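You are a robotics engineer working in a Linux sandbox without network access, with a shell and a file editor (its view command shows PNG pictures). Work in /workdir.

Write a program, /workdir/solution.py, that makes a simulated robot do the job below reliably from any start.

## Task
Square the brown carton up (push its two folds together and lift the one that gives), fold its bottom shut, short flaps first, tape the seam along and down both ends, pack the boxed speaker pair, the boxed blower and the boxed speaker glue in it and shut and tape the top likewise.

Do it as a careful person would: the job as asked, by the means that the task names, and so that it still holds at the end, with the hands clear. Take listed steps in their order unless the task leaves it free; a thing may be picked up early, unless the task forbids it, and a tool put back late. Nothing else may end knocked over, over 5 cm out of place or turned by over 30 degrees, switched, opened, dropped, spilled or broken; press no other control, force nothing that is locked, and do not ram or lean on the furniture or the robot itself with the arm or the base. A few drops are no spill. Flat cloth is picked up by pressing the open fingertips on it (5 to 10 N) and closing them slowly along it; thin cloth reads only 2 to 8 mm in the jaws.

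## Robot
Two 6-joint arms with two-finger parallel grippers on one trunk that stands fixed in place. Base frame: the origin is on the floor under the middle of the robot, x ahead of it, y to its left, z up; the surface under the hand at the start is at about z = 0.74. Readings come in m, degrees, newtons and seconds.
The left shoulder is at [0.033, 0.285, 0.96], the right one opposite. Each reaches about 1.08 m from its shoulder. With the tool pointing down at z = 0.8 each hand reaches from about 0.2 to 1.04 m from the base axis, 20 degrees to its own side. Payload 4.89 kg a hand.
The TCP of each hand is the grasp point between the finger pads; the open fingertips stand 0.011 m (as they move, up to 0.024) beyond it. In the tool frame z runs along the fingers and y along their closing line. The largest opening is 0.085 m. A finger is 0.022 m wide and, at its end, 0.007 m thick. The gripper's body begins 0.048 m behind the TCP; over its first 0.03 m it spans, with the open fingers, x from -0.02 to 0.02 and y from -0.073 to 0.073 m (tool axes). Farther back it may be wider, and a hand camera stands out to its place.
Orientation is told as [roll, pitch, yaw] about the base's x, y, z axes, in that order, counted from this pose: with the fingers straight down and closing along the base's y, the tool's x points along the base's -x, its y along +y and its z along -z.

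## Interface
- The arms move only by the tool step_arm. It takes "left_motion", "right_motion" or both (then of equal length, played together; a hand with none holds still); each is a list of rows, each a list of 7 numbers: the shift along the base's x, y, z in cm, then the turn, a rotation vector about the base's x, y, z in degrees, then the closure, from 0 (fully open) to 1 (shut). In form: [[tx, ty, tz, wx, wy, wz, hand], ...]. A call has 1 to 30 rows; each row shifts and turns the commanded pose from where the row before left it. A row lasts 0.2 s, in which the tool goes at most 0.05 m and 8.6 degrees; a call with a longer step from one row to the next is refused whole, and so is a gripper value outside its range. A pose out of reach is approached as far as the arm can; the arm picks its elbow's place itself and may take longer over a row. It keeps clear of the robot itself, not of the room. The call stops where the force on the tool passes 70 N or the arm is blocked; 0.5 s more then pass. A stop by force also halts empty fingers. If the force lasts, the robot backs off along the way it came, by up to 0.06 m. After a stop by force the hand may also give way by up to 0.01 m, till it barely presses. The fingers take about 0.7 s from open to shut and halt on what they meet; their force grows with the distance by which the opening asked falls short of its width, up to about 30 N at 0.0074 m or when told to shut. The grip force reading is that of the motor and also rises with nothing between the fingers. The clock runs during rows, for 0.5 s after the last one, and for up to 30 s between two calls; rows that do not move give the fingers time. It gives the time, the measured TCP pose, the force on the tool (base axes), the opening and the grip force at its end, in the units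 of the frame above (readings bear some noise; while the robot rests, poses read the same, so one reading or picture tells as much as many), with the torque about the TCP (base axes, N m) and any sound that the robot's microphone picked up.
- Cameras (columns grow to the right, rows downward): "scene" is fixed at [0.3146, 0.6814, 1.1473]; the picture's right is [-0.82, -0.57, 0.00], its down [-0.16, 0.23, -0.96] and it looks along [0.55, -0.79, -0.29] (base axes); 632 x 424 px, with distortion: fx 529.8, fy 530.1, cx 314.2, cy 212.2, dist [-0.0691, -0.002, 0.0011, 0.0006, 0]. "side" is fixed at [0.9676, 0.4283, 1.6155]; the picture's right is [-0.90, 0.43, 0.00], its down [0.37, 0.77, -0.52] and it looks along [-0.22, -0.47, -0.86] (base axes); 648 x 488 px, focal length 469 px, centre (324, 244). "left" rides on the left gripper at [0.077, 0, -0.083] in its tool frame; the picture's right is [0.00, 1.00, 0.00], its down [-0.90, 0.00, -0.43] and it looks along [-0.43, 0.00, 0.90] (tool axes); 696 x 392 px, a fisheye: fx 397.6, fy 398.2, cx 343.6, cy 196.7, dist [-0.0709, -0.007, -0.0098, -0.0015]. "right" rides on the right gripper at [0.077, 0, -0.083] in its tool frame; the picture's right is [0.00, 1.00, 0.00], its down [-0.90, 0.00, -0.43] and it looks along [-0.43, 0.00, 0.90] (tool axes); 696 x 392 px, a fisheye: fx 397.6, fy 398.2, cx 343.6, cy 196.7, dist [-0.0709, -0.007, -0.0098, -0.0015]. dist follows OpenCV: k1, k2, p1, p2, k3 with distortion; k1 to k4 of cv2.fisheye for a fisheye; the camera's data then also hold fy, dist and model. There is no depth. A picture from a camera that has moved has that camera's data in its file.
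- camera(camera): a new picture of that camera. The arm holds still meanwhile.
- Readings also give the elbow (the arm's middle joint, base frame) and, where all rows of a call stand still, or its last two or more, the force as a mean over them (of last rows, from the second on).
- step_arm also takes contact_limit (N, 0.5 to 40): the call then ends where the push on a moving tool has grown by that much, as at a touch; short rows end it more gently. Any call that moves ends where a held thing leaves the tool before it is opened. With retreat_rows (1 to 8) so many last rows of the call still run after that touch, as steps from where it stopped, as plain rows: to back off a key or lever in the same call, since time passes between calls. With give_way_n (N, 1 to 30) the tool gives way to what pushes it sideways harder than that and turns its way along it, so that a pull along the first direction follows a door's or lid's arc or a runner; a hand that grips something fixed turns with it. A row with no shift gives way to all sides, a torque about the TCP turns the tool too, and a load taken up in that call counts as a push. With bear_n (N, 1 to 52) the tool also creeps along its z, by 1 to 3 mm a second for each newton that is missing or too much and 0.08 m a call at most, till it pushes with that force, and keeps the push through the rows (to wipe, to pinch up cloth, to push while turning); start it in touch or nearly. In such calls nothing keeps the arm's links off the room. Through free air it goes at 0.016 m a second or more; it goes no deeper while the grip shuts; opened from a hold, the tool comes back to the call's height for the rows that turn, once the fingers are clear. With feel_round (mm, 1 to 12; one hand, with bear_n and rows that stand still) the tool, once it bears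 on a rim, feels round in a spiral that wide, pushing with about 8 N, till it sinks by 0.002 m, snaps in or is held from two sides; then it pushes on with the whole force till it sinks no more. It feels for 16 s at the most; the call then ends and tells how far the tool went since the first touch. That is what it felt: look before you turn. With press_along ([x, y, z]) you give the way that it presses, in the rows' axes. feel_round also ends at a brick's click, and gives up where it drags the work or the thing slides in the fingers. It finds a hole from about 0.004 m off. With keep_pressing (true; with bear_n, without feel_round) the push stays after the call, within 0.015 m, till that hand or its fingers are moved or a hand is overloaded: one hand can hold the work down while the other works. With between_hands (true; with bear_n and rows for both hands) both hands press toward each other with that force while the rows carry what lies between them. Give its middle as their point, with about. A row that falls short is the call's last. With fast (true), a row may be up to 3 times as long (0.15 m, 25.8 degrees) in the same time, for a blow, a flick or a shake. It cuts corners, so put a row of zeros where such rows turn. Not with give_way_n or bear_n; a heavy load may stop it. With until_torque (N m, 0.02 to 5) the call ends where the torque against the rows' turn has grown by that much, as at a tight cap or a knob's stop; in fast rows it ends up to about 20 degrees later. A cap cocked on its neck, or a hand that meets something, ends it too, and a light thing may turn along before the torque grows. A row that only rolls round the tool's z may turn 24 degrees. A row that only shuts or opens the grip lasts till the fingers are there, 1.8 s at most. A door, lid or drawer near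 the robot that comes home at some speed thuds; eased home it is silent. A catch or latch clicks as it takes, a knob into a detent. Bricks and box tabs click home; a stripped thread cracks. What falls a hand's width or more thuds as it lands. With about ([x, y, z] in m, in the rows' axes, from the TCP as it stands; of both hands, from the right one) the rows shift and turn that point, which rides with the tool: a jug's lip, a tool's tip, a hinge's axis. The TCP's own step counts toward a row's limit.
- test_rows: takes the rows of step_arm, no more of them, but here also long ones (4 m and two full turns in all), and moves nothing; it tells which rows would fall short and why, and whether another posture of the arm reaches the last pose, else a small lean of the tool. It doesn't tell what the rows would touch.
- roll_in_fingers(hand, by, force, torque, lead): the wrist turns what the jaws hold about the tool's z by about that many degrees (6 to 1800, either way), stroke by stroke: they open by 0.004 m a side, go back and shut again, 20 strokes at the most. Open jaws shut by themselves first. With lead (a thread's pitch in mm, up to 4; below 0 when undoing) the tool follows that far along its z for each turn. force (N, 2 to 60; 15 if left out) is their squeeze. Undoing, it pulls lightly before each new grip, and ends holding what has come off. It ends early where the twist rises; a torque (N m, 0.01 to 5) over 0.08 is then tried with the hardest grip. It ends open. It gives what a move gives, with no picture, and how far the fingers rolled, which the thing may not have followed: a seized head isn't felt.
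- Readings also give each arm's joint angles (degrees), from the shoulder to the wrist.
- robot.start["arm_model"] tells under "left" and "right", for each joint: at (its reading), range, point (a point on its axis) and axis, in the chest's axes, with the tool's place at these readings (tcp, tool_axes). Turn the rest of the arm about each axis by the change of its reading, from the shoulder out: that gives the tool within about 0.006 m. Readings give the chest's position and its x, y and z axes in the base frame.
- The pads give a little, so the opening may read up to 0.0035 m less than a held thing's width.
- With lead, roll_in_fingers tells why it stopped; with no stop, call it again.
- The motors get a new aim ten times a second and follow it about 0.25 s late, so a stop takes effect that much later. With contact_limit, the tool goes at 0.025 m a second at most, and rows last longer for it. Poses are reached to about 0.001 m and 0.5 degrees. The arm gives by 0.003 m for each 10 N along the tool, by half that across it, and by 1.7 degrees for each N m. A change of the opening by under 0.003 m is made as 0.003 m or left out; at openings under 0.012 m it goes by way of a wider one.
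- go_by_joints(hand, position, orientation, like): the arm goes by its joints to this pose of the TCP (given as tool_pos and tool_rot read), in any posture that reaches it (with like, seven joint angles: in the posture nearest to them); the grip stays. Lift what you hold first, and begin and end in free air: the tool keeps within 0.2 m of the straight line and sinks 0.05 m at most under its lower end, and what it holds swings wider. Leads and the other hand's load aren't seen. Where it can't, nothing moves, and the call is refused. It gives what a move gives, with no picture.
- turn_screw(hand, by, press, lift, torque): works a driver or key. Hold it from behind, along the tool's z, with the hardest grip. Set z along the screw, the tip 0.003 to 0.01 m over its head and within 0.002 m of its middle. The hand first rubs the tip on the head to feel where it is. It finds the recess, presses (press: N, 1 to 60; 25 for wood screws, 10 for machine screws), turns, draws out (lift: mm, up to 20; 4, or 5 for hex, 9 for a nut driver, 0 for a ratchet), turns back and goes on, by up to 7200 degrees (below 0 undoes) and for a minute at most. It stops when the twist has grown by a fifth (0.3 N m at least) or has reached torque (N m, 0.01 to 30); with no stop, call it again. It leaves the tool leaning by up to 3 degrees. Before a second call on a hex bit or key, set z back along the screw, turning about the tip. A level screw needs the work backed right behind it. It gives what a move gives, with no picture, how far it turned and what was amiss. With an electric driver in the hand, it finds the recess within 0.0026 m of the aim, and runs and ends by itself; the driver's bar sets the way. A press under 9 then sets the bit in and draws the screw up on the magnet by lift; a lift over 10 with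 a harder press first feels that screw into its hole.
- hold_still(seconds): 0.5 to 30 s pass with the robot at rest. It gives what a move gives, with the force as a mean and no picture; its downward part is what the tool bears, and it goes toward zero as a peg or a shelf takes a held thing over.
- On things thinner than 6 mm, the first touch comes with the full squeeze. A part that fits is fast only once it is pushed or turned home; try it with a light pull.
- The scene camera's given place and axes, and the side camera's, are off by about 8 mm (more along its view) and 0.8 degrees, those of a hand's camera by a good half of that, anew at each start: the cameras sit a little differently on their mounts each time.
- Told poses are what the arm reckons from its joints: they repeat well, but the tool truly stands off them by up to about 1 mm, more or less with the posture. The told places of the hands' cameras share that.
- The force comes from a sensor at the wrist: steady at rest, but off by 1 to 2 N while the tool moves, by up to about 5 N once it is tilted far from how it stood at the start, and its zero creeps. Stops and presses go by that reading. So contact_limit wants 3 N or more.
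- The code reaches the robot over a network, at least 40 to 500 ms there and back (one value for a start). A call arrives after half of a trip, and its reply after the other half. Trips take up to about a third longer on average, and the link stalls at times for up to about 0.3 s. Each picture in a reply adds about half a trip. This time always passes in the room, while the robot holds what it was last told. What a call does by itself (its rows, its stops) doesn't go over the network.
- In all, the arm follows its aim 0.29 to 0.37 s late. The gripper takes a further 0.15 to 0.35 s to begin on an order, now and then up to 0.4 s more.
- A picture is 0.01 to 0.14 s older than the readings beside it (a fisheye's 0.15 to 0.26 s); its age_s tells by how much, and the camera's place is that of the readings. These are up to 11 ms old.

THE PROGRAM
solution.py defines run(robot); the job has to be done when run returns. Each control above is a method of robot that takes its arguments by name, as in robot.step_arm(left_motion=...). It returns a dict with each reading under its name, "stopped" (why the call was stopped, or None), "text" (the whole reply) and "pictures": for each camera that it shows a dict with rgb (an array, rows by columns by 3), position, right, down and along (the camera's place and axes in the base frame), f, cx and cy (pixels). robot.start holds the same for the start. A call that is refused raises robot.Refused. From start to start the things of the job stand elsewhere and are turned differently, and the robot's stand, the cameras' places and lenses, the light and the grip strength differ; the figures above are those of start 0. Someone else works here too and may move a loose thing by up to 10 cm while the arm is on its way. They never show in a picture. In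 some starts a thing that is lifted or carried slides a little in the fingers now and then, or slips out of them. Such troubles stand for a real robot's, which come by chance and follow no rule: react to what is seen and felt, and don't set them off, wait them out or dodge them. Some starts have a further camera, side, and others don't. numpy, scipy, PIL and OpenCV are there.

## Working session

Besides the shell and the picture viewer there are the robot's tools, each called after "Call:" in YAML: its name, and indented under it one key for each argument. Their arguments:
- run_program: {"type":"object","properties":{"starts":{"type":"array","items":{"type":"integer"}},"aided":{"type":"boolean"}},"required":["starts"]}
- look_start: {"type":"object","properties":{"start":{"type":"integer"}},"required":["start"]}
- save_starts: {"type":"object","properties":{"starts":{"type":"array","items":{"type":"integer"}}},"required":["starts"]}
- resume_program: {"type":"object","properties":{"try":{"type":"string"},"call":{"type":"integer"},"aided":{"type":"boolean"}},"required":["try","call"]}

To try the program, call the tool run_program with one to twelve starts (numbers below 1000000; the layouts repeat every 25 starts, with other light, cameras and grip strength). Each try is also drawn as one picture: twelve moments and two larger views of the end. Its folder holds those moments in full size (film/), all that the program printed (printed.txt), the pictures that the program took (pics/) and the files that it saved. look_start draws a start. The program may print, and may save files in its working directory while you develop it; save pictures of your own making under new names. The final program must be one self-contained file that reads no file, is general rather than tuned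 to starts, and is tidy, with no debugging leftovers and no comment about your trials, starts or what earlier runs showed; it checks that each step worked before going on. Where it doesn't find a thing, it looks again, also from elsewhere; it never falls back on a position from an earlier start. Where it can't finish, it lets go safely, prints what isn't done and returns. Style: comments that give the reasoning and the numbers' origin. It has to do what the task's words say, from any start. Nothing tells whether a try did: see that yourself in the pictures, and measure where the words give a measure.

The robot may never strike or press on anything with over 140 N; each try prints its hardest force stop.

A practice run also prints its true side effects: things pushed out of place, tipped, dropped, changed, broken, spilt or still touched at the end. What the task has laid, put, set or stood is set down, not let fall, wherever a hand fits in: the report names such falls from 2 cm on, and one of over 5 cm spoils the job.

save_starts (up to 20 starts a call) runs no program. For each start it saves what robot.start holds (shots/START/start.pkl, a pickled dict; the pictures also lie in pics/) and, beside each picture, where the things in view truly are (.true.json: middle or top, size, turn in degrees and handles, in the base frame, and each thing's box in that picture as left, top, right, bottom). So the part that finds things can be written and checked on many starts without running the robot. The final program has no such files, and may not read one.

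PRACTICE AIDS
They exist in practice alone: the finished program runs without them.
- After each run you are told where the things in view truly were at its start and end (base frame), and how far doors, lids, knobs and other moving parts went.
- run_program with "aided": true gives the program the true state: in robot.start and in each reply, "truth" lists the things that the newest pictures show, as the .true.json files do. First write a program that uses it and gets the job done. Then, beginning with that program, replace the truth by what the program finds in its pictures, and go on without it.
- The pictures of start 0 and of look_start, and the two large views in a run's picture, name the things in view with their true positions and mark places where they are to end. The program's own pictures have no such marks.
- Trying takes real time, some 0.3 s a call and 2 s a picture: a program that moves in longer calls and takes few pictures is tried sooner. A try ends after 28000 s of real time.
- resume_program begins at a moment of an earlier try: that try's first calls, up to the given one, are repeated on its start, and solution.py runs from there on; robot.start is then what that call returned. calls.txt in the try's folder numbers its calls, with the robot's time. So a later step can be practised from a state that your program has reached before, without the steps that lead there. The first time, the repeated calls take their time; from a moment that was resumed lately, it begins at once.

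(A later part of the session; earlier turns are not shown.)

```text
truly, at the start (base frame, m): brown carton middle [0.864, -0.118, 0.742], turned -123.0 degrees; boxed speaker pair middle [0.707, 0.127, 0.755], turned 3.0 degrees; brown carton inside top [0.827, -0.093, 0.818], turned -123.0 degrees; boxed blower middle [0.909, 0.116, 0.755], turned 96.0 degrees; boxed speaker glue middle [0.7, 0.013, 0.758], turned 72.0 degrees; brown carton right bottom flap middle [0.691, -0.225, 0.744], turned to -0.0 degrees (shut 90.0, open 0.0); brown carton back bottom flap middle [0.707, -0.194, 0.751], turned to 0.0 degrees (shut 90.0, open 0.0); brown carton back wall middle [0.781, -0.243, 0.751], turned to 178.0 degrees (shut 90.0, open 0.0); brown carton front bottom flap middle [0.79, -0.069, 0.742], turned to 0.0 degrees (shut 90.0, open 0.0); brown carton left bottom flap middle [0.813, -0.041, 0.748], turned to 0.0 degrees (shut 90.0, open 0.0); brown carton back top flap middle [0.856, -0.292, 0.751], turned to 0.0 degrees (shut 90.0, open 0.0); brown carton left wall middle [0.883, -0.088, 0.748], turned to 2.0 degrees (shut 90.0, open 0.0)
truly, at the end (base frame, m): brown carton middle [0.672, -0.136, 0.792], turned 156.0 degrees; boxed speaker pair middle [0.718, -0.07, 0.762], turned -24.0 degrees; brown carton inside top [0.703, -0.066, 0.748], turned 156.0 degrees; boxed blower middle [0.706, -0.064, 0.792], turned 156.0 degrees; boxed speaker glue middle [0.77, -0.094, 0.795], turned 66.0 degrees; brown carton right top flap middle [0.633, -0.033, 0.838], turned to 91.2 degrees (shut 90.0, open 0.0); brown carton right wall middle [0.598, -0.019, 0.792], turned to 87.5 degrees (shut 90.0, open 0.0); brown carton back top flap middle [0.713, -0.028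, 0.843], turned to 90.3 degrees (shut 90.0, open 0.0); brown carton front top flap middle [0.687, -0.101, 0.843], turned to 90.2 degrees (shut 90.0, open 0.0); brown carton back wall middle [0.728, 0.007, 0.792], turned to 92.5 degrees (shut 90.0, open 0.0); brown carton left top flap middle [0.767, -0.096, 0.839], turned to 90.0 degrees (shut 90.0, open 0.0); brown carton back bottom flap middle [0.713, -0.028, 0.742], turned to 90.0 degrees (shut 90.0, open 0.0); brown carton front bottom flap middle [0.687, -0.101, 0.742], turned to 90.0 degrees (shut 90.0, open 0.0); brown carton left wall middle [0.802, -0.11, 0.792], turned to 87.5 degrees (shut 90.0, open 0.0); brown carton left bottom flap middle [0.767, -0.096, 0.745], turned to 89.7 degrees (shut 90.0, open 0.0)
truly, parts that move: brown carton right bottom flap turns from 90 (shut) to 0 (open) degrees: -0 at the start, -0.2 to 100.8 on the way, 89.7 at the end; brown carton back bottom flap turns from 90 (shut) to 0 (open) degrees: 0 at the start, -0.5 to 90.3 on the way, 90 at the end; brown carton back wall turns from 90 (shut) to 0 (open) degrees: 178 at the start, 45 to 178 on the way, 92.5 at the end; brown carton front bottom flap turns from 90 (shut) to 0 (open) degrees: 0 at the start, -1.3 to 90.3 on the way, 90 at the end; brown carton left bottom flap turns from 90 (shut) to 0 (open) degrees: 0 at the start, -0.3 to 163.1 on the way, 89.7 at the end; brown carton back top flap turns from 90 (shut) to 0 (open) degrees: 0 at the start, 0 to 90.4 on the way, 90.3 at the end; brown carton left wall turns from 90 (shut) to 0 (open) degrees: 2 at the start, 2 to 135 on the way, 87.5 at the end; brown carton right wall turns from 90 (shut) to 0 (open) degrees: 2 at the start, 2 to 135 on the way, 87.5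 at the end
[22] table (0 0.600 0.440) C (0.925 -0.025 -33.1) G (0.909 -0.528 12.7)
[244] grip tape gun (-0.053 -0.018 0.028 37.4) was (-0.054 -0.018 0.028 33) true (-0.053 -0.016 0.027 37.3)
[384] grip speaker pair (0.003 -0.000 0.035 -1.7) was (0.000 0.000 0.029 0)
[511] grip tape gun (-0.058 -0.017 0.035 55.7) was (-0.054 -0.018 0.028 33) true (-0.057 -0.018 0.035 56.1)
[585] 0@0 1@22 2@115 3@166 4@191 5@199 6@233 7@324 8@358 9@458 10@466 11@500 DONE t=1020 C[0.672,-0.136,0.792] y156 t90 a88 b90/90/90/90 t90/90/90/91

start 70: the program ran to its end; ended at 243 s after 142 calls; force stops 0; side effects: none; picture: runs/074_start70/film.png
truly, at the start (base frame, m): brown carton middle [0.83, -0.226, 0.742], turned -122.0 degrees; boxed speaker pair middle [0.946, -0.047, 0.755], turned -6.0 degrees; brown carton inside top [0.792, -0.202, 0.818], turned -122.0 degrees; boxed blower middle [0.797, -0.01, 0.755], turned -8.0 degrees; boxed speaker glue middle [0.667, -0.066, 0.758], turned -116.0 degrees; brown carton right bottom flap middle [0.66, -0.338, 0.744], turned to -0.0 degrees (shut 90.0, open 0.0); brown carton back bottom flap middle [0.675, -0.306, 0.751], turned to 0.0 degrees (shut 90.0, open 0.0); brown carton right wall middle [0.732, -0.383, 0.744], turned to 2.0 degrees (shut 90.0, open 0.0); brown carton back wall middle [0.751, -0.353, 0.751], turned to 178.0 degrees (shut 90.0, open 0.0); brown carton left bottom flap middle [0.776, -0.151, 0.748], turned to 0.0 degrees (shut 90.0, open 0.0); brown carton front bottom flap middle [0.754, -0.179, 0.742], turned to 0.0 degrees (shut 90.0, open 0.0); brown carton right top flap middle [0.804, -0.428, 0.744], turned to -0.0 degrees (shut 90.0, open 0.0); brown carton back top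 flap middle [0.826, -0.4, 0.751], turned to 0.0 degrees (shut 90.0, open 0.0)
truly, at the end (base frame, m): brown carton middle [0.83, -0.226, 0.742], turned -122.0 degrees; boxed speaker pair middle [0.946, -0.047, 0.755], turned -6.0 degrees; brown carton inside top [0.792, -0.202, 0.818], turned -122.0 degrees; boxed blower middle [0.783, 0.186, 0.755], turned -8.0 degrees; boxed speaker glue middle [0.672, 0.188, 0.758], turned -116.0 degrees; brown carton right top flap middle [0.804, -0.428, 0.744], turned to -0.0 degrees (shut 90.0, open 0.0); red tape gun middle [0.824, -0.668, 0.769], turned 21.0 degrees; brown carton back top flap middle [0.826, -0.4, 0.751], turned to 0.0 degrees (shut 90.0, open 0.0); brown carton right wall middle [0.732, -0.383, 0.744], turned to 2.0 degrees (shut 90.0, open 0.0); brown carton back wall middle [0.751, -0.353, 0.751], turned to 178.0 degrees (shut 90.0, open 0.0); brown carton right bottom flap middle [0.66, -0.338, 0.744], turned to -0.0 degrees (shut 90.0, open 0.0); brown carton back bottom flap middle [0.675, -0.306, 0.751], turned to 0.0 degrees (shut 90.0, open 0.0)
truly, parts that move: brown carton right bottom flap turns from 90 (shut) to 0 (open) degrees: -0 at the start, -0 to -0 on the way, -0 at the end; brown carton back bottom flap turns from 90 (shut) to 0 (open) degrees: 0 at the start, 0 to 0 on the way, 0 at the end; brown carton right wall turns from 90 (shut) to 0 (open) degrees: 2 at the start, 2 to 2 on the way, 2 at the end; brown carton back wall turns from 90 (shut) to 0 (open) degrees: 178 at the start, 178 to 178 on the way, 178 at the end; brown carton left bottom flap turns from 90 (shut) to 0 (open) degrees: 0 at the start, 0 to 0 on the way, 0 at the end; brown carton front bottom flap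 turns from 90 (shut) to 0 (open) degrees: 0 at the start, 0 to 0 on the way, 0 at the end; brown carton right top flap turns from 90 (shut) to 0 (open) degrees: -0 at the start, -0 to -0 on the way, -0 at the end; brown carton back top flap turns from 90 (shut) to 0 (open) degrees: 0 at the start, 0 to 0 on the way, 0 at the end
[22] table (0 0.600 0.340) C (0.888 -0.133 -31.7) G (0.824 -0.667 21.4)
[142] FAILED the speaker glue is not to be seen (make_room:1673 find2:1937 find:987)
[142] 0@0 1@22 t=242 C[0.83,-0.226,0.742] y-122 t0 a2 b0/-0/0/0 t0/0/0/-0

start 73: the program ran to its end; ended at 1333 s after 706 calls; force stops 0; side effects: none; picture: runs/074_start73/film.png
truly, at the start (base frame, m): brown carton middle [0.725, -0.198, 0.742], turned -76.0 degrees; boxed speaker pair middle [0.915, 0.051, 0.755], turned 85.0 degrees; brown carton inside top [0.682, -0.209, 0.818], turned -76.0 degrees; boxed blower middle [0.669, 0.159, 0.755], turned -84.0 degrees; boxed speaker glue middle [0.723, 0.014, 0.758], turned 145.0 degrees; brown carton front bottom flap middle [0.639, -0.22, 0.742], turned to 0.0 degrees (shut 90.0, open 0.0); brown carton left bottom flap middle [0.634, -0.185, 0.748], turned to 0.0 degrees (shut 90.0, open 0.0); brown carton back bottom flap middle [0.675, -0.365, 0.751], turned to 0.0 degrees (shut 90.0, open 0.0); brown carton right bottom flap middle [0.687, -0.398, 0.744], turned to -0.0 degrees (shut 90.0, open 0.0); brown carton left wall middle [0.717, -0.164, 0.748], turned to 2.0 degrees (shut 90.0, open 0.0); brown carton back wall middle [0.761, -0.344, 0.751], turned to 178.0 degrees (shut 90.0, open 0.0); brown carton right wall middle [0.77, -0.378, 0.744], turned to 2.0 degrees (shut 90.0, open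 0.0); brown carton left top flap middle [0.799, -0.144, 0.748], turned to 0.0 degrees (shut 90.0, open 0.0); brown carton front top flap middle [0.812, -0.177, 0.742], turned to 0.0 degrees (shut 90.0, open 0.0); brown carton back top flap middle [0.848, -0.323, 0.751], turned to 0.0 degrees (shut 90.0, open 0.0); brown carton right top flap middle [0.852, -0.358, 0.744], turned to -0.0 degrees (shut 90.0, open 0.0)
truly, at the end (base frame, m): brown carton middle [0.665, -0.137, 0.792], turned 157.0 degrees; boxed speaker pair middle [0.71, -0.072, 0.762], turned 157.0 degrees; brown carton inside top [0.696, -0.066, 0.748], turned 157.0 degrees; boxed blower middle [0.695, -0.066, 0.792], turned -23.0 degrees; boxed speaker glue middle [0.759, -0.094, 0.795], turned 157.0 degrees; brown carton right top flap middle [0.625, -0.035, 0.839], turned to 90.0 degrees (shut 90.0, open 0.0); brown carton right wall middle [0.59, -0.021, 0.792], turned to 87.5 degrees (shut 90.0, open 0.0); brown carton back top flap middle [0.705, -0.028, 0.843], turned to 90.3 degrees (shut 90.0, open 0.0); brown carton front top flap middle [0.68, -0.102, 0.843], turned to 90.2 degrees (shut 90.0, open 0.0); brown carton back wall middle [0.72, 0.007, 0.792], turned to 92.5 degrees (shut 90.0, open 0.0); brown carton right bottom flap middle [0.625, -0.035, 0.745], turned to 89.7 degrees (shut 90.0, open 0.0); brown carton left top flap middle [0.76, -0.096, 0.839], turned to 90.0 degrees (shut 90.0, open 0.0); brown carton back bottom flap middle [0.705, -0.028, 0.742], turned to 90.0 degrees (shut 90.0, open 0.0); brown carton front bottom flap middle [0.68, -0.102, 0.742], turned to 90.0 degrees (shut 90.0, open 0.0); brown carton left wall middle [0.795, -0.109, 0.792], turned to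 87.5 degrees (shut 90.0, open 0.0); brown carton left bottom flap middle [0.76, -0.096, 0.745], turned to 89.7 degrees (shut 90.0, open 0.0)
truly, parts that move: brown carton front bottom flap turns from 90 (shut) to 0 (open) degrees: 0 at the start, -1.5 to 90.3 on the way, 90 at the end; brown carton left bottom flap turns from 90 (shut) to 0 (open) degrees: 0 at the start, 0 to 163.4 on the way, 89.7 at the end; brown carton back bottom flap turns from 90 (shut) to 0 (open) degrees: 0 at the start, -0.8 to 90.4 on the way, 90 at the end; brown carton right bottom flap turns from 90 (shut) to 0 (open) degrees: -0 at the start, -0 to 98.9 on the way, 89.7 at the end; brown carton left wall turns from 90 (shut) to 0 (open) degrees: 2 at the start, 2 to 135 on the way, 87.5 at the end; brown carton back wall turns from 90 (shut) to 0 (open) degrees: 178 at the start, 45 to 178 on the way, 92.5 at the end; brown carton right wall turns from 90 (shut) to 0 (open) degrees: 2 at the start, 2 to 135 on the way, 87.5 at the end; brown carton left top flap turns from 90 (shut) to 0 (open) degrees: 0 at the start, 0 to 96.4 on the way, 90 at the end
[22] table (0 0.600 0.390) C (0.699 -0.092 13.8) G (0.850 -0.531 27.2)
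[43] at slide:1311 C[0.725,-0.198,0.742] y-76 t0 a2 b0/-0/0/0 t0/0/0/-0
Trouble: the thing to slide is not under the finger
[63] find (blower (0.644 0.076 -82.8) False) n 12 GUESS (0.668 0.158 -83.8)
[268] grip tape gun (-0.054 -0.018 0.024 39.3) was (-0.054 -0.018 0.028 33) true (-0.055 -0.018 0.025 39.3)
[440] grip blower (0.014 0.000 0.030 -4.1) was (0.012 0.000 0.028 0)
[538] grip tape gun (-0.055 -0.018 0.025 41.1) was (-0.054 -0.018 0.028 33) true (-0.056 -0.017 0.026 41.1)
[549] at run_tape:1756 tape_seam:1462 move:229 C[0.667,-0.138,0.792] y157 t90 a88 b90/90/90/90 t86/90/87/90
Trouble: what the right hand held has slipped out
[572] gun 0.91 -0.19 h17 r178 p-4 n 17
[592] gun 0.70 -0.48 h15 r179 p-5 n 6
No tape yet on the seam and the near end and the far end
[627] grip tape gun (-0.055 -0.018 0.025 40.7) was (-0.054 -0.018 0.028 33) true (-0.056 -0.018 0.026 41.0)
[706] 0@0 1@22 2@144 3@191 4@217 5@225 6@257 7@347 8@382 9@482 10@490 11@527 DONE t=1333 C[0.665,-0.137,0.792] y157 t90 a88 b90/90/90/90 t90/90/90/90

start 74: the program ran to its end; ended at 935 s after 571 calls; force stops 0; side effects: none; picture: runs/074_start74/film.png
truly, at the start (base frame, m): brown carton middle [0.704, -0.16, 0.742], turned -90.0 degrees; boxed speaker pair middle [0.946, -0.048, 0.755], turned -102.0 degrees; brown carton inside top [0.659, -0.16, 0.818], turned -90.0 degrees; boxed blower middle [0.713, 0.082, 0.755], turned -160.0 degrees; boxed speaker glue middle [0.812, 0.091, 0.758], turned -96.0 degrees; brown carton back bottom flap middle [0.615, -0.31, 0.751], turned to 0.0 degrees (shut 90.0, open 0.0); brown carton right bottom flap middle [0.619, -0.345, 0.744], turned to -0.0 degrees (shut 90.0, open 0.0); brown carton back wall middle [0.704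, -0.31, 0.751], turned to 178.0 degrees (shut 90.0, open 0.0); brown carton right wall middle [0.704, -0.345, 0.744], turned to 2.0 degrees (shut 90.0, open 0.0); brown carton front bottom flap middle [0.615, -0.16, 0.742], turned to 0.0 degrees (shut 90.0, open 0.0); brown carton left bottom flap middle [0.619, -0.125, 0.748], turned to 0.0 degrees (shut 90.0, open 0.0); brown carton right top flap middle [0.789, -0.345, 0.744], turned to -0.0 degrees (shut 90.0, open 0.0); brown carton back top flap middle [0.793, -0.31, 0.751], turned to 0.0 degrees (shut 90.0, open 0.0); brown carton left wall middle [0.704, -0.125, 0.748], turned to 2.0 degrees (shut 90.0, open 0.0); brown carton front top flap middle [0.793, -0.16, 0.742], turned to 0.0 degrees (shut 90.0, open 0.0)
truly, at the end (base frame, m): brown carton middle [0.675, -0.133, 0.792], turned 157.0 degrees; boxed speaker pair middle [0.717, -0.067, 0.762], turned -23.0 degrees; brown carton inside top [0.705, -0.062, 0.748], turned 157.0 degrees; boxed blower middle [0.801, 0.248, 0.755], turned -156.0 degrees; boxed speaker glue middle [0.891, 0.178, 0.758], turned -98.0 degrees; brown carton back top flap middle [0.728, 0.01, 0.881], turned to 1.3 degrees (shut 90.0, open 0.0); red tape gun middle [0.818, -0.588, 0.769], turned 13.0 degrees; brown carton right top flap middle [0.599, -0.018, 0.877], turned to 0.0 degrees (shut 90.0, open 0.0); brown carton back wall middle [0.729, 0.011, 0.792], turned to 92.5 degrees (shut 90.0, open 0.0); brown carton left top flap middle [0.805, -0.104, 0.877], turned to 0.0 degrees (shut 90.0, open 0.0); brown carton right wall middle [0.599, -0.017, 0.792], turned to 87.5 degrees (shut 90.0, open 0.0); brown carton front top flap middle [0.675, -0.132, 0.881], turned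 to 0.6 degrees (shut 90.0, open 0.0); brown carton back bottom flap middle [0.714, -0.024, 0.742], turned to 90.0 degrees (shut 90.0, open 0.0); brown carton left wall middle [0.805, -0.104, 0.792], turned to 87.5 degrees (shut 90.0, open 0.0); brown carton right bottom flap middle [0.634, -0.031, 0.745], turned to 89.8 degrees (shut 90.0, open 0.0); brown carton left bottom flap middle [0.769, -0.091, 0.745], turned to 89.8 degrees (shut 90.0, open 0.0)
truly, parts that move: brown carton back bottom flap turns from 90 (shut) to 0 (open) degrees: 0 at the start, -0.6 to 90.5 on the way, 90 at the end; brown carton right bottom flap turns from 90 (shut) to 0 (open) degrees: -0 at the start, -0.3 to 97.7 on the way, 89.8 at the end; brown carton back wall turns from 90 (shut) to 0 (open) degrees: 178 at the start, 45 to 178 on the way, 92.5 at the end; brown carton right wall turns from 90 (shut) to 0 (open) degrees: 2 at the start, 2 to 135 on the way, 87.5 at the end; brown carton front bottom flap turns from 90 (shut) to 0 (open) degrees: 0 at the start, -1 to 90.3 on the way, 90.1 at the end; brown carton left bottom flap turns from 90 (shut) to 0 (open) degrees: 0 at the start, -0.3 to 165.8 on the way, 89.8 at the end; brown carton right top flap turns from 90 (shut) to 0 (open) degrees: -0 at the start, -0 to -0 on the way, 0 at the end; brown carton back top flap turns from 90 (shut) to 0 (open) degrees: 0 at the start, 0 to 1.9 on the way, 1.3 at the end
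[22] table (-2 0.590 0.360) C (0.702 -0.050 0.051) G (0.817 -0.587 13.1)
[54] find (speaker glue (0.810 0.091 -6.0) False) n 20
[57] at slide:1311 C[0.704,-0.16,0.742] y-90 t0 a2 b0/-0/0/0 t0/0/0/-0
Trouble: the thing to slide is not under the finger
[83] find (speaker glue (0.778 0.007 -7.5) False) n 12 GUESS (0.810 0.091 -6.0)
[149] find (speaker pair (0.688 0.222 90.4) False) n 6 GUESS (0.670 0.230 77.8)
[228] find (speaker glue (0.889 0.177 -7.9) False) n 48
[232] find (lying (0.613 -0.069 22.6) 2.0 (0.630 0.106 -0.021 0.054)) n 4 GUESS (0.702 -0.050 0.051)
[350] grip tape gun (-0.056 -0.018 0.028 41.6) was (-0.054 -0.018 0.028 33) true (-0.057 -0.017 0.027 42.1)
[426] gun 0.82 -0.58 h13 r-0 p-0 n 3 OFF (-2.6 3.2 -0.290)
[491] grip speaker pair (0.004 -0.000 0.031 0.174) was (0.000 0.000 0.029 0)
[571] FAILED the speaker glue is not to be seen (pack:1814 make_room:1673 find2:1937 find:987)
[571] 0@0 1@22 2@228 3@268 4@294 5@302 6@339 7@431 8@465 t=935 C[0.675,-0.133,0.792] y157 t90 a88 b90/90/90/90 t1/0/1/0
```

```bash
cd /workdir; ls; ls src tmp | head -100; wc -l src/*.py; ls runs | tail -20
```

```text
dev
pics
runs
shots
solution.py
src
start0
tmp
src:
a_base.py
b_arms.py
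build.py
c_things.py
d_see.py
e_eyes.py
edges.json
f_fold.py
g_tools.py
h_plan.py
i_job.py
z_dev.py

tmp:
a.png
b.png
col.py
e1.py
e10.py
e2.py
e3.py
e4.py
e5.py
e6.py
e7.py
e8.py
e9.py
ed.py
edges.py
ins.pkl
k.py
lay.py
lib.py
lib_all
o.png
o2.png
plan.py
pv.py
recs.py
rips.py
s.png
scene_0.png
scene_18.png
scene_9.png
side_0.png
side_18.png
side_9.png
t1.py
t10.py
t11.py
t2.py
t3.py
t4.py
t5.py
t6.py
t7.py
t8.py
t9.py
tr.sh
v.png
vt.py
w.png
x_box.py
x_box2.py
x_hang.py
x_rec.py
x_stick.py
   72 src/a_base.py
  281 src/b_arms.py
   16 src/build.py
  265 src/c_things.py
  267 src/d_see.py
  187 src/e_eyes.py
  200 src/f_fold.py
  242 src/g_tools.py
   83 src/h_plan.py
  265 src/i_job.py
  119 src/z_dev.py
 1997 total
066_start33
067_start33
068_start40
069_start34
070_start39
071_start39
072_start39
073_start39
074_start50
074_start51
074_start53
074_start54
074_start56
074_start57
074_start60
074_start62
074_start63
074_start70
074_start73
074_start74
```

```bash
cd /workdir; cat src/c_things.py
```

```text
# ---------------------------------------------------------------------------------------------
# The things of the job, by their catalogue measures. Each is a set of convex solids of known
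# colours. unknowns() gives what a look may correct, and by about how much; variants() gives the
# states that lie too far apart for that.
# ---------------------------------------------------------------------------------------------

BOARD = 0.003                  # thickness of the card
LENGTH, WIDTH = 0.22, 0.15     # the carton's inside
HEIGHT = 0.102                 # from hinge to hinge of a long wall
FLAP = 0.076
TUCK = 0.004                   # the short flaps hinge this much lower, to lie under the long ones
END, FLANK = (LENGTH + BOARD) / 2, (WIDTH + BOARD) / 2  # from the middle to the flaps' hinges
FLAT = 1.5                     # the angle between the walls of the flat carton
RIGHT, FAR, LEFT, NEAR = range(4)

# Boxes in the order of packing: length, width, height.
BOXES = {'speaker pair': vec(0.15, 0.052, 0.03),
         'blower': vec(0.078, 0.056, 0.03),
         'speaker glue': vec(0.05, 0.05, 0.036)}

# The tape gun lies on its side. In its frame x runs to the nose and z up from the table.
HANDLE, HANDLE_SIZE = vec(-0.087, -0.0175, 0.029), vec(0.128, 0.021, 0.03)
HANDLE_END = HANDLE - 0.029 * X  # 35 mm short of it
ROLL, ROLL_RADIUS, TAPE_WIDTH = vec(0.0365, 0.008, 0.029), 0.054, 0.048
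ROLLER, ROLLER_RADIUS = vec(0.1415, -0.0505, 0.029), 0.012
PLATE = np.array([(-0.037, -0.03, 0), (0.145, -0.057, 0), (0.07, 0.025, 0), (-0.037, 0.025, 0)])

CUBE = np.array(list(itertools.product((0, 1), repeat=3)), float)


def block(corner, *edges):
    """The vertices of the block that three edges span from a corner."""
    return corner + CUBE @ np.array(edges)


def upright_block(middle, size):
    return block(middle - size / 2, *np.diag(size))


def cylinder(middle, radius, height):
    return np.array([middle + vec(radius * cos(a), radius * sin(a), z)
                     for a in range(0, 360, 15) for z in (-height / 2, height / 2)])


def middle_of(thing):
    vertices = np.vstack(thing.solids())
    return (vertices.min(0) + vertices.max(0)) / 2


class Place(namedtuple('Place', 'x y heading')):
    """Where something stands on the table."""
    SPREADS = 0.02, 0.02, 12

    @property
    def Q(self):
        return rot(Z, self.heading)

    def at(self, x, y, z):
        """A point given in the thing's own axes, with z counted from the table."""
        return vec(self.x, self.y, TABLE) + self.Q @ vec(x, y, z)

    def put(self, solids):
        origin, Q = self.at(0, 0, 0), self.Q
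        return [origin + solid @ Q.T for solid in solids]

    def moved(self, offset):
        return Place(self.x + offset[0], self.y + offset[1], self.heading)

    def is_near(self, other, distance, angle):
        return math.dist(self[:2], other[:2]) < distance and abs(nearest_angle(self.heading - other.heading, 0, 360)) < angle

    def toward(self, other, share):
        return Place(*blend(vec(*self), vec(*other), share))


ORIGIN = Place(0, 0, 0)


class Thing:
    least_match = 0.72  # the share of its outline that must lie on edges
    least_points = 16   # and how many points of it at least
    dull_below = 0.0    # the height under which its outline cannot be trusted

    def variants(self):
        return []

    def screens(self, eye):
        """Its parts of other colours that are in the way when it is seen from eye."""
        return []

    def fallen(self):
        """Lists of the ways in which it may lie after a fall, the likelier first."""
        return []


class Carton(namedtuple('Carton', 'stance place corner flaps', defaults=((0,) * 4,)), Thing):
    """The carton as it is now.

    stance: 'lying' on a long wall, 'upended' on its open top flaps, 'tipped' onto its far end
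            while it is turned over, or 'upright' on its bottom.
    place:  lying, the middle of its left fold, with x along the tube and away from the robot;
            else the middle of its walls, with x along the seam and away from the robot.
    corner: the angle between the walls, 90 when it is square.
    flaps:  how far those being worked on are folded in: right, far, left, near.
    """
    name, colours, period = 'carton', ('card', 'tape'), 180

    @property
    def Q(self):
        return self.place.Q

    @property
    def rim(self):
        """The height of the long flaps' hinges over the table, when it stands."""
        return HEIGHT + (FLAP - 0.001 if self.stance == 'upended' else BOARD / 2)

    @property
    def waist(self):
        """The height of its middle over the table, when it is square."""
        return {'lying': FLANK + BOARD / 2, 'tipped': END + BOARD / 2}.get(self.stance, self.rim - HEIGHT / 2)

    def at(self, x, y, z):
        """A point in the standing carton's axes, with z counted from its rim."""
        return self.place.at(x, y, self.rim + z)

    def solids(self):
        """Four walls and eight flaps. The walls hinge on their inner faces, the flaps at mid-thickness."""
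        along, across = LENGTH / 2 * X, WIDTH / 2 * vec(cos(self.corner), sin(self.corner), 0)
        corners = [-along - across, along - across, along + across, across - along]
        below = 90 if self.stance == 'upright' else 0
        solids = []
        for k, (a, b) in enumerate(zip(corners, corners[1:] + corners[:1])):
            run = unit(b - a)
            out, half = vec(run[1], -run[0], 0), HEIGHT / 2 - (TUCK if k in (FAR, NEAR) else 0)
            solids.append(block(a - half * Z, b - a, BOARD * out, 2 * half * Z))
            for up, angle in ((Z, self.flaps[k]), (-Z, below)):
                face = BOARD * (out * cos(angle) + up * sin(angle))
                hinge = a + 0.002 * run + BOARD / 2 * out + half * up
                solids.append(block(hinge - face / 2, b - a - 0.004 * run, face,
                                    FLAP * (up * cos(angle) - out * sin(angle))))
        if self.stance == 'lying':
            return self.place.put((solid - corners[0]) @ np.array([-Y, Z, -X]) + BOARD * Z for solid in solids)
        # Out of square, it tips a little further to rest on its end wall.
        tip = rot(Y, 90) @ rot(Z, 90 - self.corner) if self.stance == 'tipped' else np.eye(3)
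        return self.place.put(solid @ tip.T + self.waist * Z for solid in solids)

    def unknowns(self):
        return (vec(*self.place, self.corner, *self.flaps),
                vec(*Place.SPREADS, 8 if self.corner > 5 else 0.3, *[0.3 if self.stance == 'lying' else 6] * 4))

    def adjusted(self, values):
        return Carton(self.stance, Place(*values[:3]), values[3], tuple(values[4:]))

    def variants(self):
        if self.stance == 'lying':
            return [self._replace(corner=corner) for corner in (FLAT, *range(15, 120, 15))]
        return [self._replace(flaps=(*self.flaps[:k], angle, *self.flaps[k + 1:]))
                for k in range(4) for angle in (0, 50, 90)]


class Box(namedtuple('Box', 'name place on_side', defaults=(False,)), Thing):
    """A box that has fallen onto its side is packed like that; it still fits under the flaps."""
    least_match = 0.8
    dull_below = TABLE + 0.015  # seen at a slant, its glossy sides mirror the table

    @property
    def size(self):
        return BOXES[self.name][[0, 2, 1] if self.on_side else [0, 1, 2]]

    @property
    def colours(self):
        return (self.name,)

    @property
    def period(self):
        return 90 if self.size[0] == self.size[1] else 180

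    def solids(self):
        return self.place.put([upright_block(self.size[2] / 2 * Z, self.size)])

    def unknowns(self):
        return vec(*self.place), vec(*Place.SPREADS)

    def adjusted(self, values):
        return self._replace(place=Place(*values))

    def variants(self):
        return [Box(self.name, self.place._replace(heading=self.place.heading + turn), on_side)
                for on_side in (False, True) for turn in (0, 45, 90, 135)]


class Gun(namedtuple('Gun', 'place roll pitch', defaults=(0, 0)), Thing):
    """roll (about its length) and pitch (nose down) are zero unless it has fallen."""
    name, colours, period = 'tape gun', ('tape', 'handle'), 360
    least_match, least_points = 0.6, 60
    COLOURED = upright_block(HANDLE, HANDLE_SIZE), cylinder(ROLL, ROLL_RADIUS, TAPE_WIDTH)
    HULL = np.vstack([*COLOURED, cylinder(ROLL, 0.04, 2 * ROLL[2]), cylinder(ROLLER, ROLLER_RADIUS, 2 * ROLLER[2])])
    # Roll and pitch in which it can rest: on either side, on either edge, and on its nose.
    RESTS = (0, 0), (180, -4), (90, -7), (-90, -21), (-90, 50)
    PROPPED = tuple(itertools.product(range(-135, 181, 45), (-35, 0, 35, 65)))

    @property
    def is_flat(self):
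        return math.hypot(self.roll, self.pitch) < 3

    @property
    def axes(self):
        return self.place.Q @ rot(Y, self.pitch) @ rot(X, self.roll)

    def at(self, points):
        axes = self.axes
        return self.place.at(0, 0, -(self.HULL @ axes[2]).min()) + points @ axes.T

    @property
    def top(self):
        """The point of its surface over the roll's middle, which is about where its weight acts."""
        upright = abs(self.axes[2, 2])
        return self.at(ROLL) + Z / max(upright / ROLL[2], math.sqrt(1 - upright ** 2) / ROLL_RADIUS)

    def solids(self):
        return [self.at(solid) for solid in self.COLOURED]

    def screens(self, eye):
        return [self.at(PLATE)] if (eye - self.at(ROLL)) @ self.axes[:, 2] < 0 else []

    def unknowns(self):
        return vec(*self.place, self.roll, self.pitch), vec(*Place.SPREADS, *[0.01 if self.is_flat else 8] * 2)

    def adjusted(self, values):
        return Gun(Place(*values[:3]), *values[3:])

    def fallen(self):
        return [[Gun(ORIGIN, *angles) for angles in ways] for ways in (self.RESTS, self.PROPPED)]


class Grip(namedtuple('Grip', 'x y z lean')):
    """Where a hand holds a thing, in the thing's frame, and how far it leans back from upright."""

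    def on(self, place):
        return Pose(place.at(*self[:3]), place.Q @ rot(Y, -self.lean) @ DOWN)


class Held(namedtuple('Held', 'thing hand grip'), Thing):
    """A thing in a hand, given by its pose. Between the pads it can slide two ways and turn."""
    least_match = 0.5  # a finger hides part of it

    @property
    def colours(self):
        return self.thing.colours

    def solids(self):
        p, R = self.grip.on(self.thing.place)[:2]
        return [self.hand.p + (solid - p) @ R @ self.hand.R.T for solid in self.thing.solids()]

    def unknowns(self):
        return vec(*self.grip), vec(0.01, 0.0005, 0.01, 12)

    def adjusted(self, values):
        return self._replace(grip=Grip(*values))

    def variants(self):
        return [self._replace(grip=Grip(self.grip.x + slide, *self.grip[1:3], self.grip.lean + turn))
                for slide in (-0.03, -0.015, 0, 0.015, 0.03) for turn in range(-45, 46, 15)]
```

```bash
cd /workdir; cat src/d_see.py
```

```text
# ---------------------------------------------------------------------------------------------
# Seeing. Things are told by colour and placed by fitting their outlines to the hands' pictures.
# ---------------------------------------------------------------------------------------------

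# A hand camera's place in the tool frame, and its right, down and along axes there.
CAMERA_AT = vec(0.077, 0, -0.083)
CAMERA_AXES = Rotation.from_matrix(np.column_stack([Y, (-0.903, 0, -0.43), (-0.43, 0, 0.903)])).as_matrix()

# Colours are told by tint: log(red / blue) and log(red / green), less the table's. Shade and the
# camera's colour cast drop out of that. Tape has the card's hue, only stronger.
TINTS = {'card': vec(0.33, 0.15), 'tape': vec(0.8, 0.36), 'handle': vec(1.1, 1.1), 'floor': vec(-0.18, -0.06),
         'speaker pair': vec(-0.79, -0.34), 'blower': vec(1.0, 0.48), 'speaker glue': vec(-0.27, -0.52)}


class Camera:
    """What is learnt about a hand camera: the table's tint in it, and how it truly sits on its mount."""

    def __init__(self):
        self.table_tint = np.zeros(2)
        self.fault = np.zeros(6)  # shift (m) and turn (degrees), in its own axes

    def learn_tint(self, pictures):
        """The table is the brighter half of what lies where the robot works."""
        points = grid(np.arange(0.68, 1, 0.005), np.arange(-0.6, 0.3, 0.005), TABLE)
        tints = np.vstack([p.sample(p.raw_tint, p.pixels(points)) for p in pictures])
        brightness = np.vstack([p.sample(p.brightness, p.pixels(points)) for p in pictures])
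        shown = np.isfinite(tints[..., 0])
        self.table_tint = np.median(tints[shown & (brightness > np.median(brightness[shown]))], axis=0)


class Picture:
    def __init__(self, data, camera):
        self.camera = camera
        self.origin = vec(*data['position'])
        self.axes = Rotation.from_matrix(np.column_stack([data[k] for k in ('right', 'down', 'along')])).as_matrix()
        self.focal, self.centre, self.dist = vec(data['f'], data['fy']), vec(data['cx'], data['cy']), data['dist']
        light = np.log(cv2.GaussianBlur(data['rgb'].astype(np.float32), (0, 0), 0.8) + 4)
        self.brightness = light[..., 1]
        self.raw_tint = light[..., :1] - light[..., :0:-1]
        self.raw_tint[self.hidden()] = np.nan
        self.likenesses = {}

    def hidden(self):
        """Where the hand's own open fingers are, and the lens's dark corners."""
        rows, columns = np.indices(self.brightness.shape)
        mask = (np.hypot(columns - self.centre[0], rows - self.centre[1]) > 0.94 * self.focal[0]).astype(np.uint8)
        for side in (1, -1):
            for corner, size in (((-0.013, 0.039, -0.04), (0.026, 0.024, 0.053)),
                                 ((-0.02, 0.025, -0.06), (0.04, 0.053, 0.04))):
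                seen = (block(vec(*corner), *np.diag(size)) * vec(1, side, 1) - CAMERA_AT) @ CAMERA_AXES
                cv2.fillConvexPoly(mask, cv2.convexHull(self.project(seen).round().astype(np.int32)), 1)
        return mask > 0

    def hide(self, thing):
        """Leave out what a thing covers, so that its colours are not taken for another's."""
        self.raw_tint[cv2.dilate(self.outline(thing.solids())[0], np.ones((9, 9))) > 0] = np.nan
        self.likenesses = {}

    def project(self, seen):
        """Pixels of points given in the camera's axes, by OpenCV's fisheye model."""
        radius = np.hypot(seen[..., 0], seen[..., 1]) + 1e-12
        angle = np.arctan2(radius, seen[..., 2])
        bent = angle * np.polyval([*self.dist[::-1], 1], np.minimum(angle ** 2, 1.6))
        return seen[..., :2] * (bent / radius)[..., None] * self.focal + self.centre

    def pixels(self, points, fault=None):
        fault = self.camera.fault if fault is None else fault
        return self.project(((points - self.origin) @ self.axes - fault[:3]) @ rotation(fault[3:]))

    def likeness(self, colours):
        """For each pixel, from -1 to 1, whether it has one of the colours; not a number if hidden."""
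        if colours not in self.likenesses:
            tint, maps = self.raw_tint - self.camera.table_tint, []
            for colour in colours:
                pure = TINTS[colour] / (TINTS[colour] @ TINTS[colour])
                strength, off_hue = tint @ pure, np.abs(tint @ vec(-pure[1], pure[0]))
                maps.append(np.clip(np.minimum(4 * (strength - 0.55), 10 * (0.15 + 0.15 * strength - off_hue)), -1, 1))
            self.likenesses[colours] = np.max(maps, axis=0).astype(np.float32)
        return self.likenesses[colours]

    @staticmethod
    def sample(image, pixels):
        """An image's values at a table of pixels."""
        return cv2.remap(image, pixels.astype(np.float32), None, cv2.INTER_LINEAR, borderValue=(np.nan,) * 3)

    def outline(self, solids):
        """The solids' contours: the mask that they cover, and points along them about 5 pixels apart.

        A point is given as two vertices and the share of the way between them.
        """
        vertices = np.vstack(solids)
        rays, pixels = vertices - self.origin, self.pixels(vertices)
        ahead = unit(rays.mean(0))
        right = unit(np.cross(self.axes[:, 1], ahead))
        flat = rays @ np.column_stack([right, np.cross(ahead, right)]) / np.maximum(rays @ ahead, 0.01)[:, None]
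        cover, contours, first = np.zeros(self.brightness.shape, np.float32), [], 0
        for solid in solids:
            hull = first + cv2.convexHull(flat[first:first + len(solid)].astype(np.float32), returnPoints=False)[:, 0]
            following = np.roll(hull, -1)
            counts = 1 + (norm(pixels[following] - pixels[hull]) / 5).astype(int)
            shares = np.concatenate([np.arange(count) / count for count in counts])
            contours.append((hull.repeat(counts), following.repeat(counts), shares[:, None]))
            polygon = self.pixels(points_of(vertices, contours[-1]))
            cv2.fillPoly(cover, [(8 * polygon).round().astype(np.int32)], 1, shift=3)
            first += len(solid)
        return cover, [np.concatenate(part) for part in zip(*contours)]

    def find_edges(self, thing, reach):
        """Seek the edge of a thing's colours up to reach pixels to either side of its silhouette.

        Gives the silhouette's points that are in view, their outward normals, and how far out the
        edge lies from each (not a number where there is none).
        """
        solids = thing.solids()
        vertices, (cover, (i, j, share)) = np.vstack(solids), self.outline(solids)
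        for screen in thing.screens(self.origin):
            cover[self.outline([screen])[0] > 0] = np.nan
        pixels = self.pixels(points_of(vertices, (i, j, share)))
        normals = (self.pixels(points_of(vertices, (i, j, share + 0.01))) - pixels)[:, ::-1] * (1, -1)
        normals /= norm(normals)[:, None] + 1e-12

        def across(image, offsets):
            return self.sample(image, pixels[:, None] + normals[:, None] * np.reshape(offsets, (-1, 1)))

        offsets = np.arange(-reach, reach + 0.1, 0.5)
        likeness = self.likeness(thing.colours)
        step = across(likeness, offsets - 2.5) - across(likeness, offsets + 2.5)
        sharpness = norm(across(self.raw_tint, offsets - 1) - across(self.raw_tint, offsets + 1))
        merit = np.nan_to_num((step > 1) * sharpness) * np.exp(-(offsets / reach) ** 2 / 2)
        found = np.where(merit.max(1) > 0, offsets[merit.argmax(1)], np.nan)
        free = (across(cover, (-3, 2.5, 5)).round() == (1, 0, 0)).all(1) & np.isfinite(step[:, len(offsets) // 2])
        free &= np.minimum(vertices[i, 2], vertices[j, 2]) > thing.dull_below
        return (i[free], j[free], share[free]), normals[free], found[free]


def points_of(vertices, contour):
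    i, j, share = contour
    return blend(vertices[i], vertices[j], share)


def overlap(pictures, thing):
    """How many more pixels of its colours than of others a thing covers."""
    solids = thing.solids()
    return sum(np.nansum(picture.outline(solids)[0] * picture.likeness(thing.colours)) for picture in pictures)


def grid(xs, ys, z):
    return np.stack(np.meshgrid(xs, ys, [z], indexing='ij'), -1)[:, :, 0]


def inner_points(thing):
    """Points spread through a thing, most of them just inside its edges, that are not screened from above."""
    points = np.vstack([blend((solid[:, None] + solid).reshape(-1, 3) / 2, solid.mean(0), 0.08)
                        for solid in (s[::1 if len(s) == 8 else 5] for s in thing.solids())])
    cell = np.ptp(points, axis=0).max() / 12
    points = points[np.unique((points / cell).round(), axis=0, return_index=True)[1]]
    for screen in thing.screens(points.mean(0) + Z):
        polygon = screen[:, :2].astype(np.float32)
        points = points[[cv2.pointPolygonTest(polygon, tuple(point[:2]), True) < -0.008 for point in points]]
    return points


def fill(pictures, points, colours):
    """For each row of points, how well they fall on the colours in the pictures (at best 1)."""
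    return np.mean([np.nan_to_num(picture.sample(picture.likeness(colours), picture.pixels(points))).mean(1)
                    for picture in pictures], axis=0)


def search(pictures, things):
    """Of the things, put anywhere on the table, the eight at most that cover their colours best."""
    spots = grid(np.arange(0.4, 1.35, 0.012), np.arange(-0.9, 0.7, 0.012), 0).reshape(-1, 3)
    found = []
    for thing in things:
        points, entries, middles = inner_points(thing._replace(place=ORIGIN)), [], []
        for heading in thing.place.heading + np.arange(-thing.period / 2, thing.period / 2, 10):
            turned = points @ rot(Z, heading).T
            rough = fill(pictures, spots[:, None] + turned[::len(points) // 5], thing.colours)
            likely = spots[np.argsort(-rough)[:100]]
            entries += [(score, Place(*spot[:2], heading), spot + turned.mean(0))
                        for score, spot in zip(fill(pictures, likely[:, None] + turned, thing.colours), likely)]
        for score, place, middle in sorted(entries, key=lambda entry: -entry[0]):
            if score > 0 and len(middles) < 4 and all(norm(middle - other) > 0.04 for other in middles):
                middles.append(middle)
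                found.append((score, thing._replace(place=place)))
    return [thing for _, thing in sorted(found, key=lambda entry: -entry[0])[:8]]


class Fit(namedtuple('Fit', 'thing match points')):
    """points: how many of the outline's lie on an edge; match: their share of those in view."""

    @property
    def sound(self):
        return self.match >= self.thing.least_match and self.points >= self.thing.least_points


def fit(pictures, thing, cameras=()):
    """Adjust a thing until its silhouette lies on the edges in the pictures.

    The faults of the given cameras are adjusted along with it. So is one common swell of the
    outline, as blur moves an edge about half a pixel toward its darker side.
    """
    values, spreads = thing.unknowns()
    count = len(values)
    expected = np.concatenate([values, np.zeros(6 * len(cameras)), [-0.5]])
    spreads = np.concatenate([spreads, ([0.004] * 3 + [0.45] * 3) * len(cameras), [0.4]])
    guess = np.concatenate([values, *[camera.fault for camera in cameras], expected[-1:]])
    for reach in (16, 12, 8, 6, 4, 3, 3):
        thing = thing.adjusted(guess[:count])
        vertices = np.vstack(thing.solids())
        nudged = [np.vstack(thing.adjusted(guess[:count] + nudge).solids())
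                  for nudge in 0.01 * np.diag(spreads[:count])]
        slopes, misses = [], []
        for picture in pictures:
            contour, normals, found = picture.find_edges(thing, reach)
            points = points_of(vertices, contour)
            pixels = picture.pixels(points)
            moved = [picture.pixels(points_of(other, contour)) for other in nudged]
            for camera in cameras:
                moved += [picture.pixels(points, camera.fault + nudge) if camera is picture.camera else pixels
                          for nudge in 0.01 * np.diag(spreads[count:count + 6])]
            moved.append(pixels + 0.01 * spreads[-1] * normals)
            slopes.append(100 * ((np.array(moved) - pixels) * normals).sum(-1).T)
            misses.append(found - guess[-1])
        slopes, misses = np.vstack(slopes), np.nan_to_num(np.concatenate(misses), nan=99)
        change = np.zeros(len(guess))
        for _ in range(4):
            # Tukey's weights. Neighbouring points err alike, so each counts for a quarter.
            weights = np.maximum(0, 1 - ((misses - slopes @ change) / reach) ** 2) ** 2 / 4
            change = np.linalg.solve(slopes.T * weights @ slopes + np.eye(len(guess)),
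                                     slopes.T @ (weights * misses) + (expected - guess) / spreads)
        guess = guess + change * spreads
        for camera, fault in zip(cameras, guess[count:-1].reshape(-1, 6)):
            camera.fault = fault
    on_edge = np.abs(misses - slopes @ change) < 2
    return Fit(thing.adjusted(guess[:count]), on_edge.sum() / max(1, len(on_edge)), on_edge.sum())


def settle(pictures, thing):
    """Fit a thing, and go on to a variant of it for as long as one covers its colours clearly better."""
    best = fit(pictures, thing)
    for _ in range(4):
        variants = best.thing.variants()
        if isinstance(thing, Box):
            # Its variants differ so little that they must be fitted before they can be compared.
            variants = [fit(pictures, other).thing for other in variants]
        variant = max(variants, key=lambda other: overlap(pictures, other), default=None)
        if not variant or overlap(pictures, variant) < overlap(pictures, best.thing) + 200:
            break
        best = fit(pictures, variant)
    return best


def recognise(pictures, guesses, fallen=()):
    """What fits best of the guesses, or else of their like anywhere on the table.

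    Gives None if nothing does, and besides what is most worth a closer look.
    """
    searches = (search(pictures, things) for things in fallen or [guesses])
    for candidates in itertools.chain([[guess for guess in guesses if guess.place != ORIGIN]], searches):
        fits = [settle(pictures, candidate) for candidate in candidates]
        # Of two that fit alike, the earlier is the likelier.
        ranked = [(f.match - 0.02 * rank, f.thing) for rank, f in enumerate(fits) if f.sound]
        if ranked:
            return (max(ranked, key=lambda entry: entry[0])[1],) * 2
    return None, next(iter(candidates), None)
```

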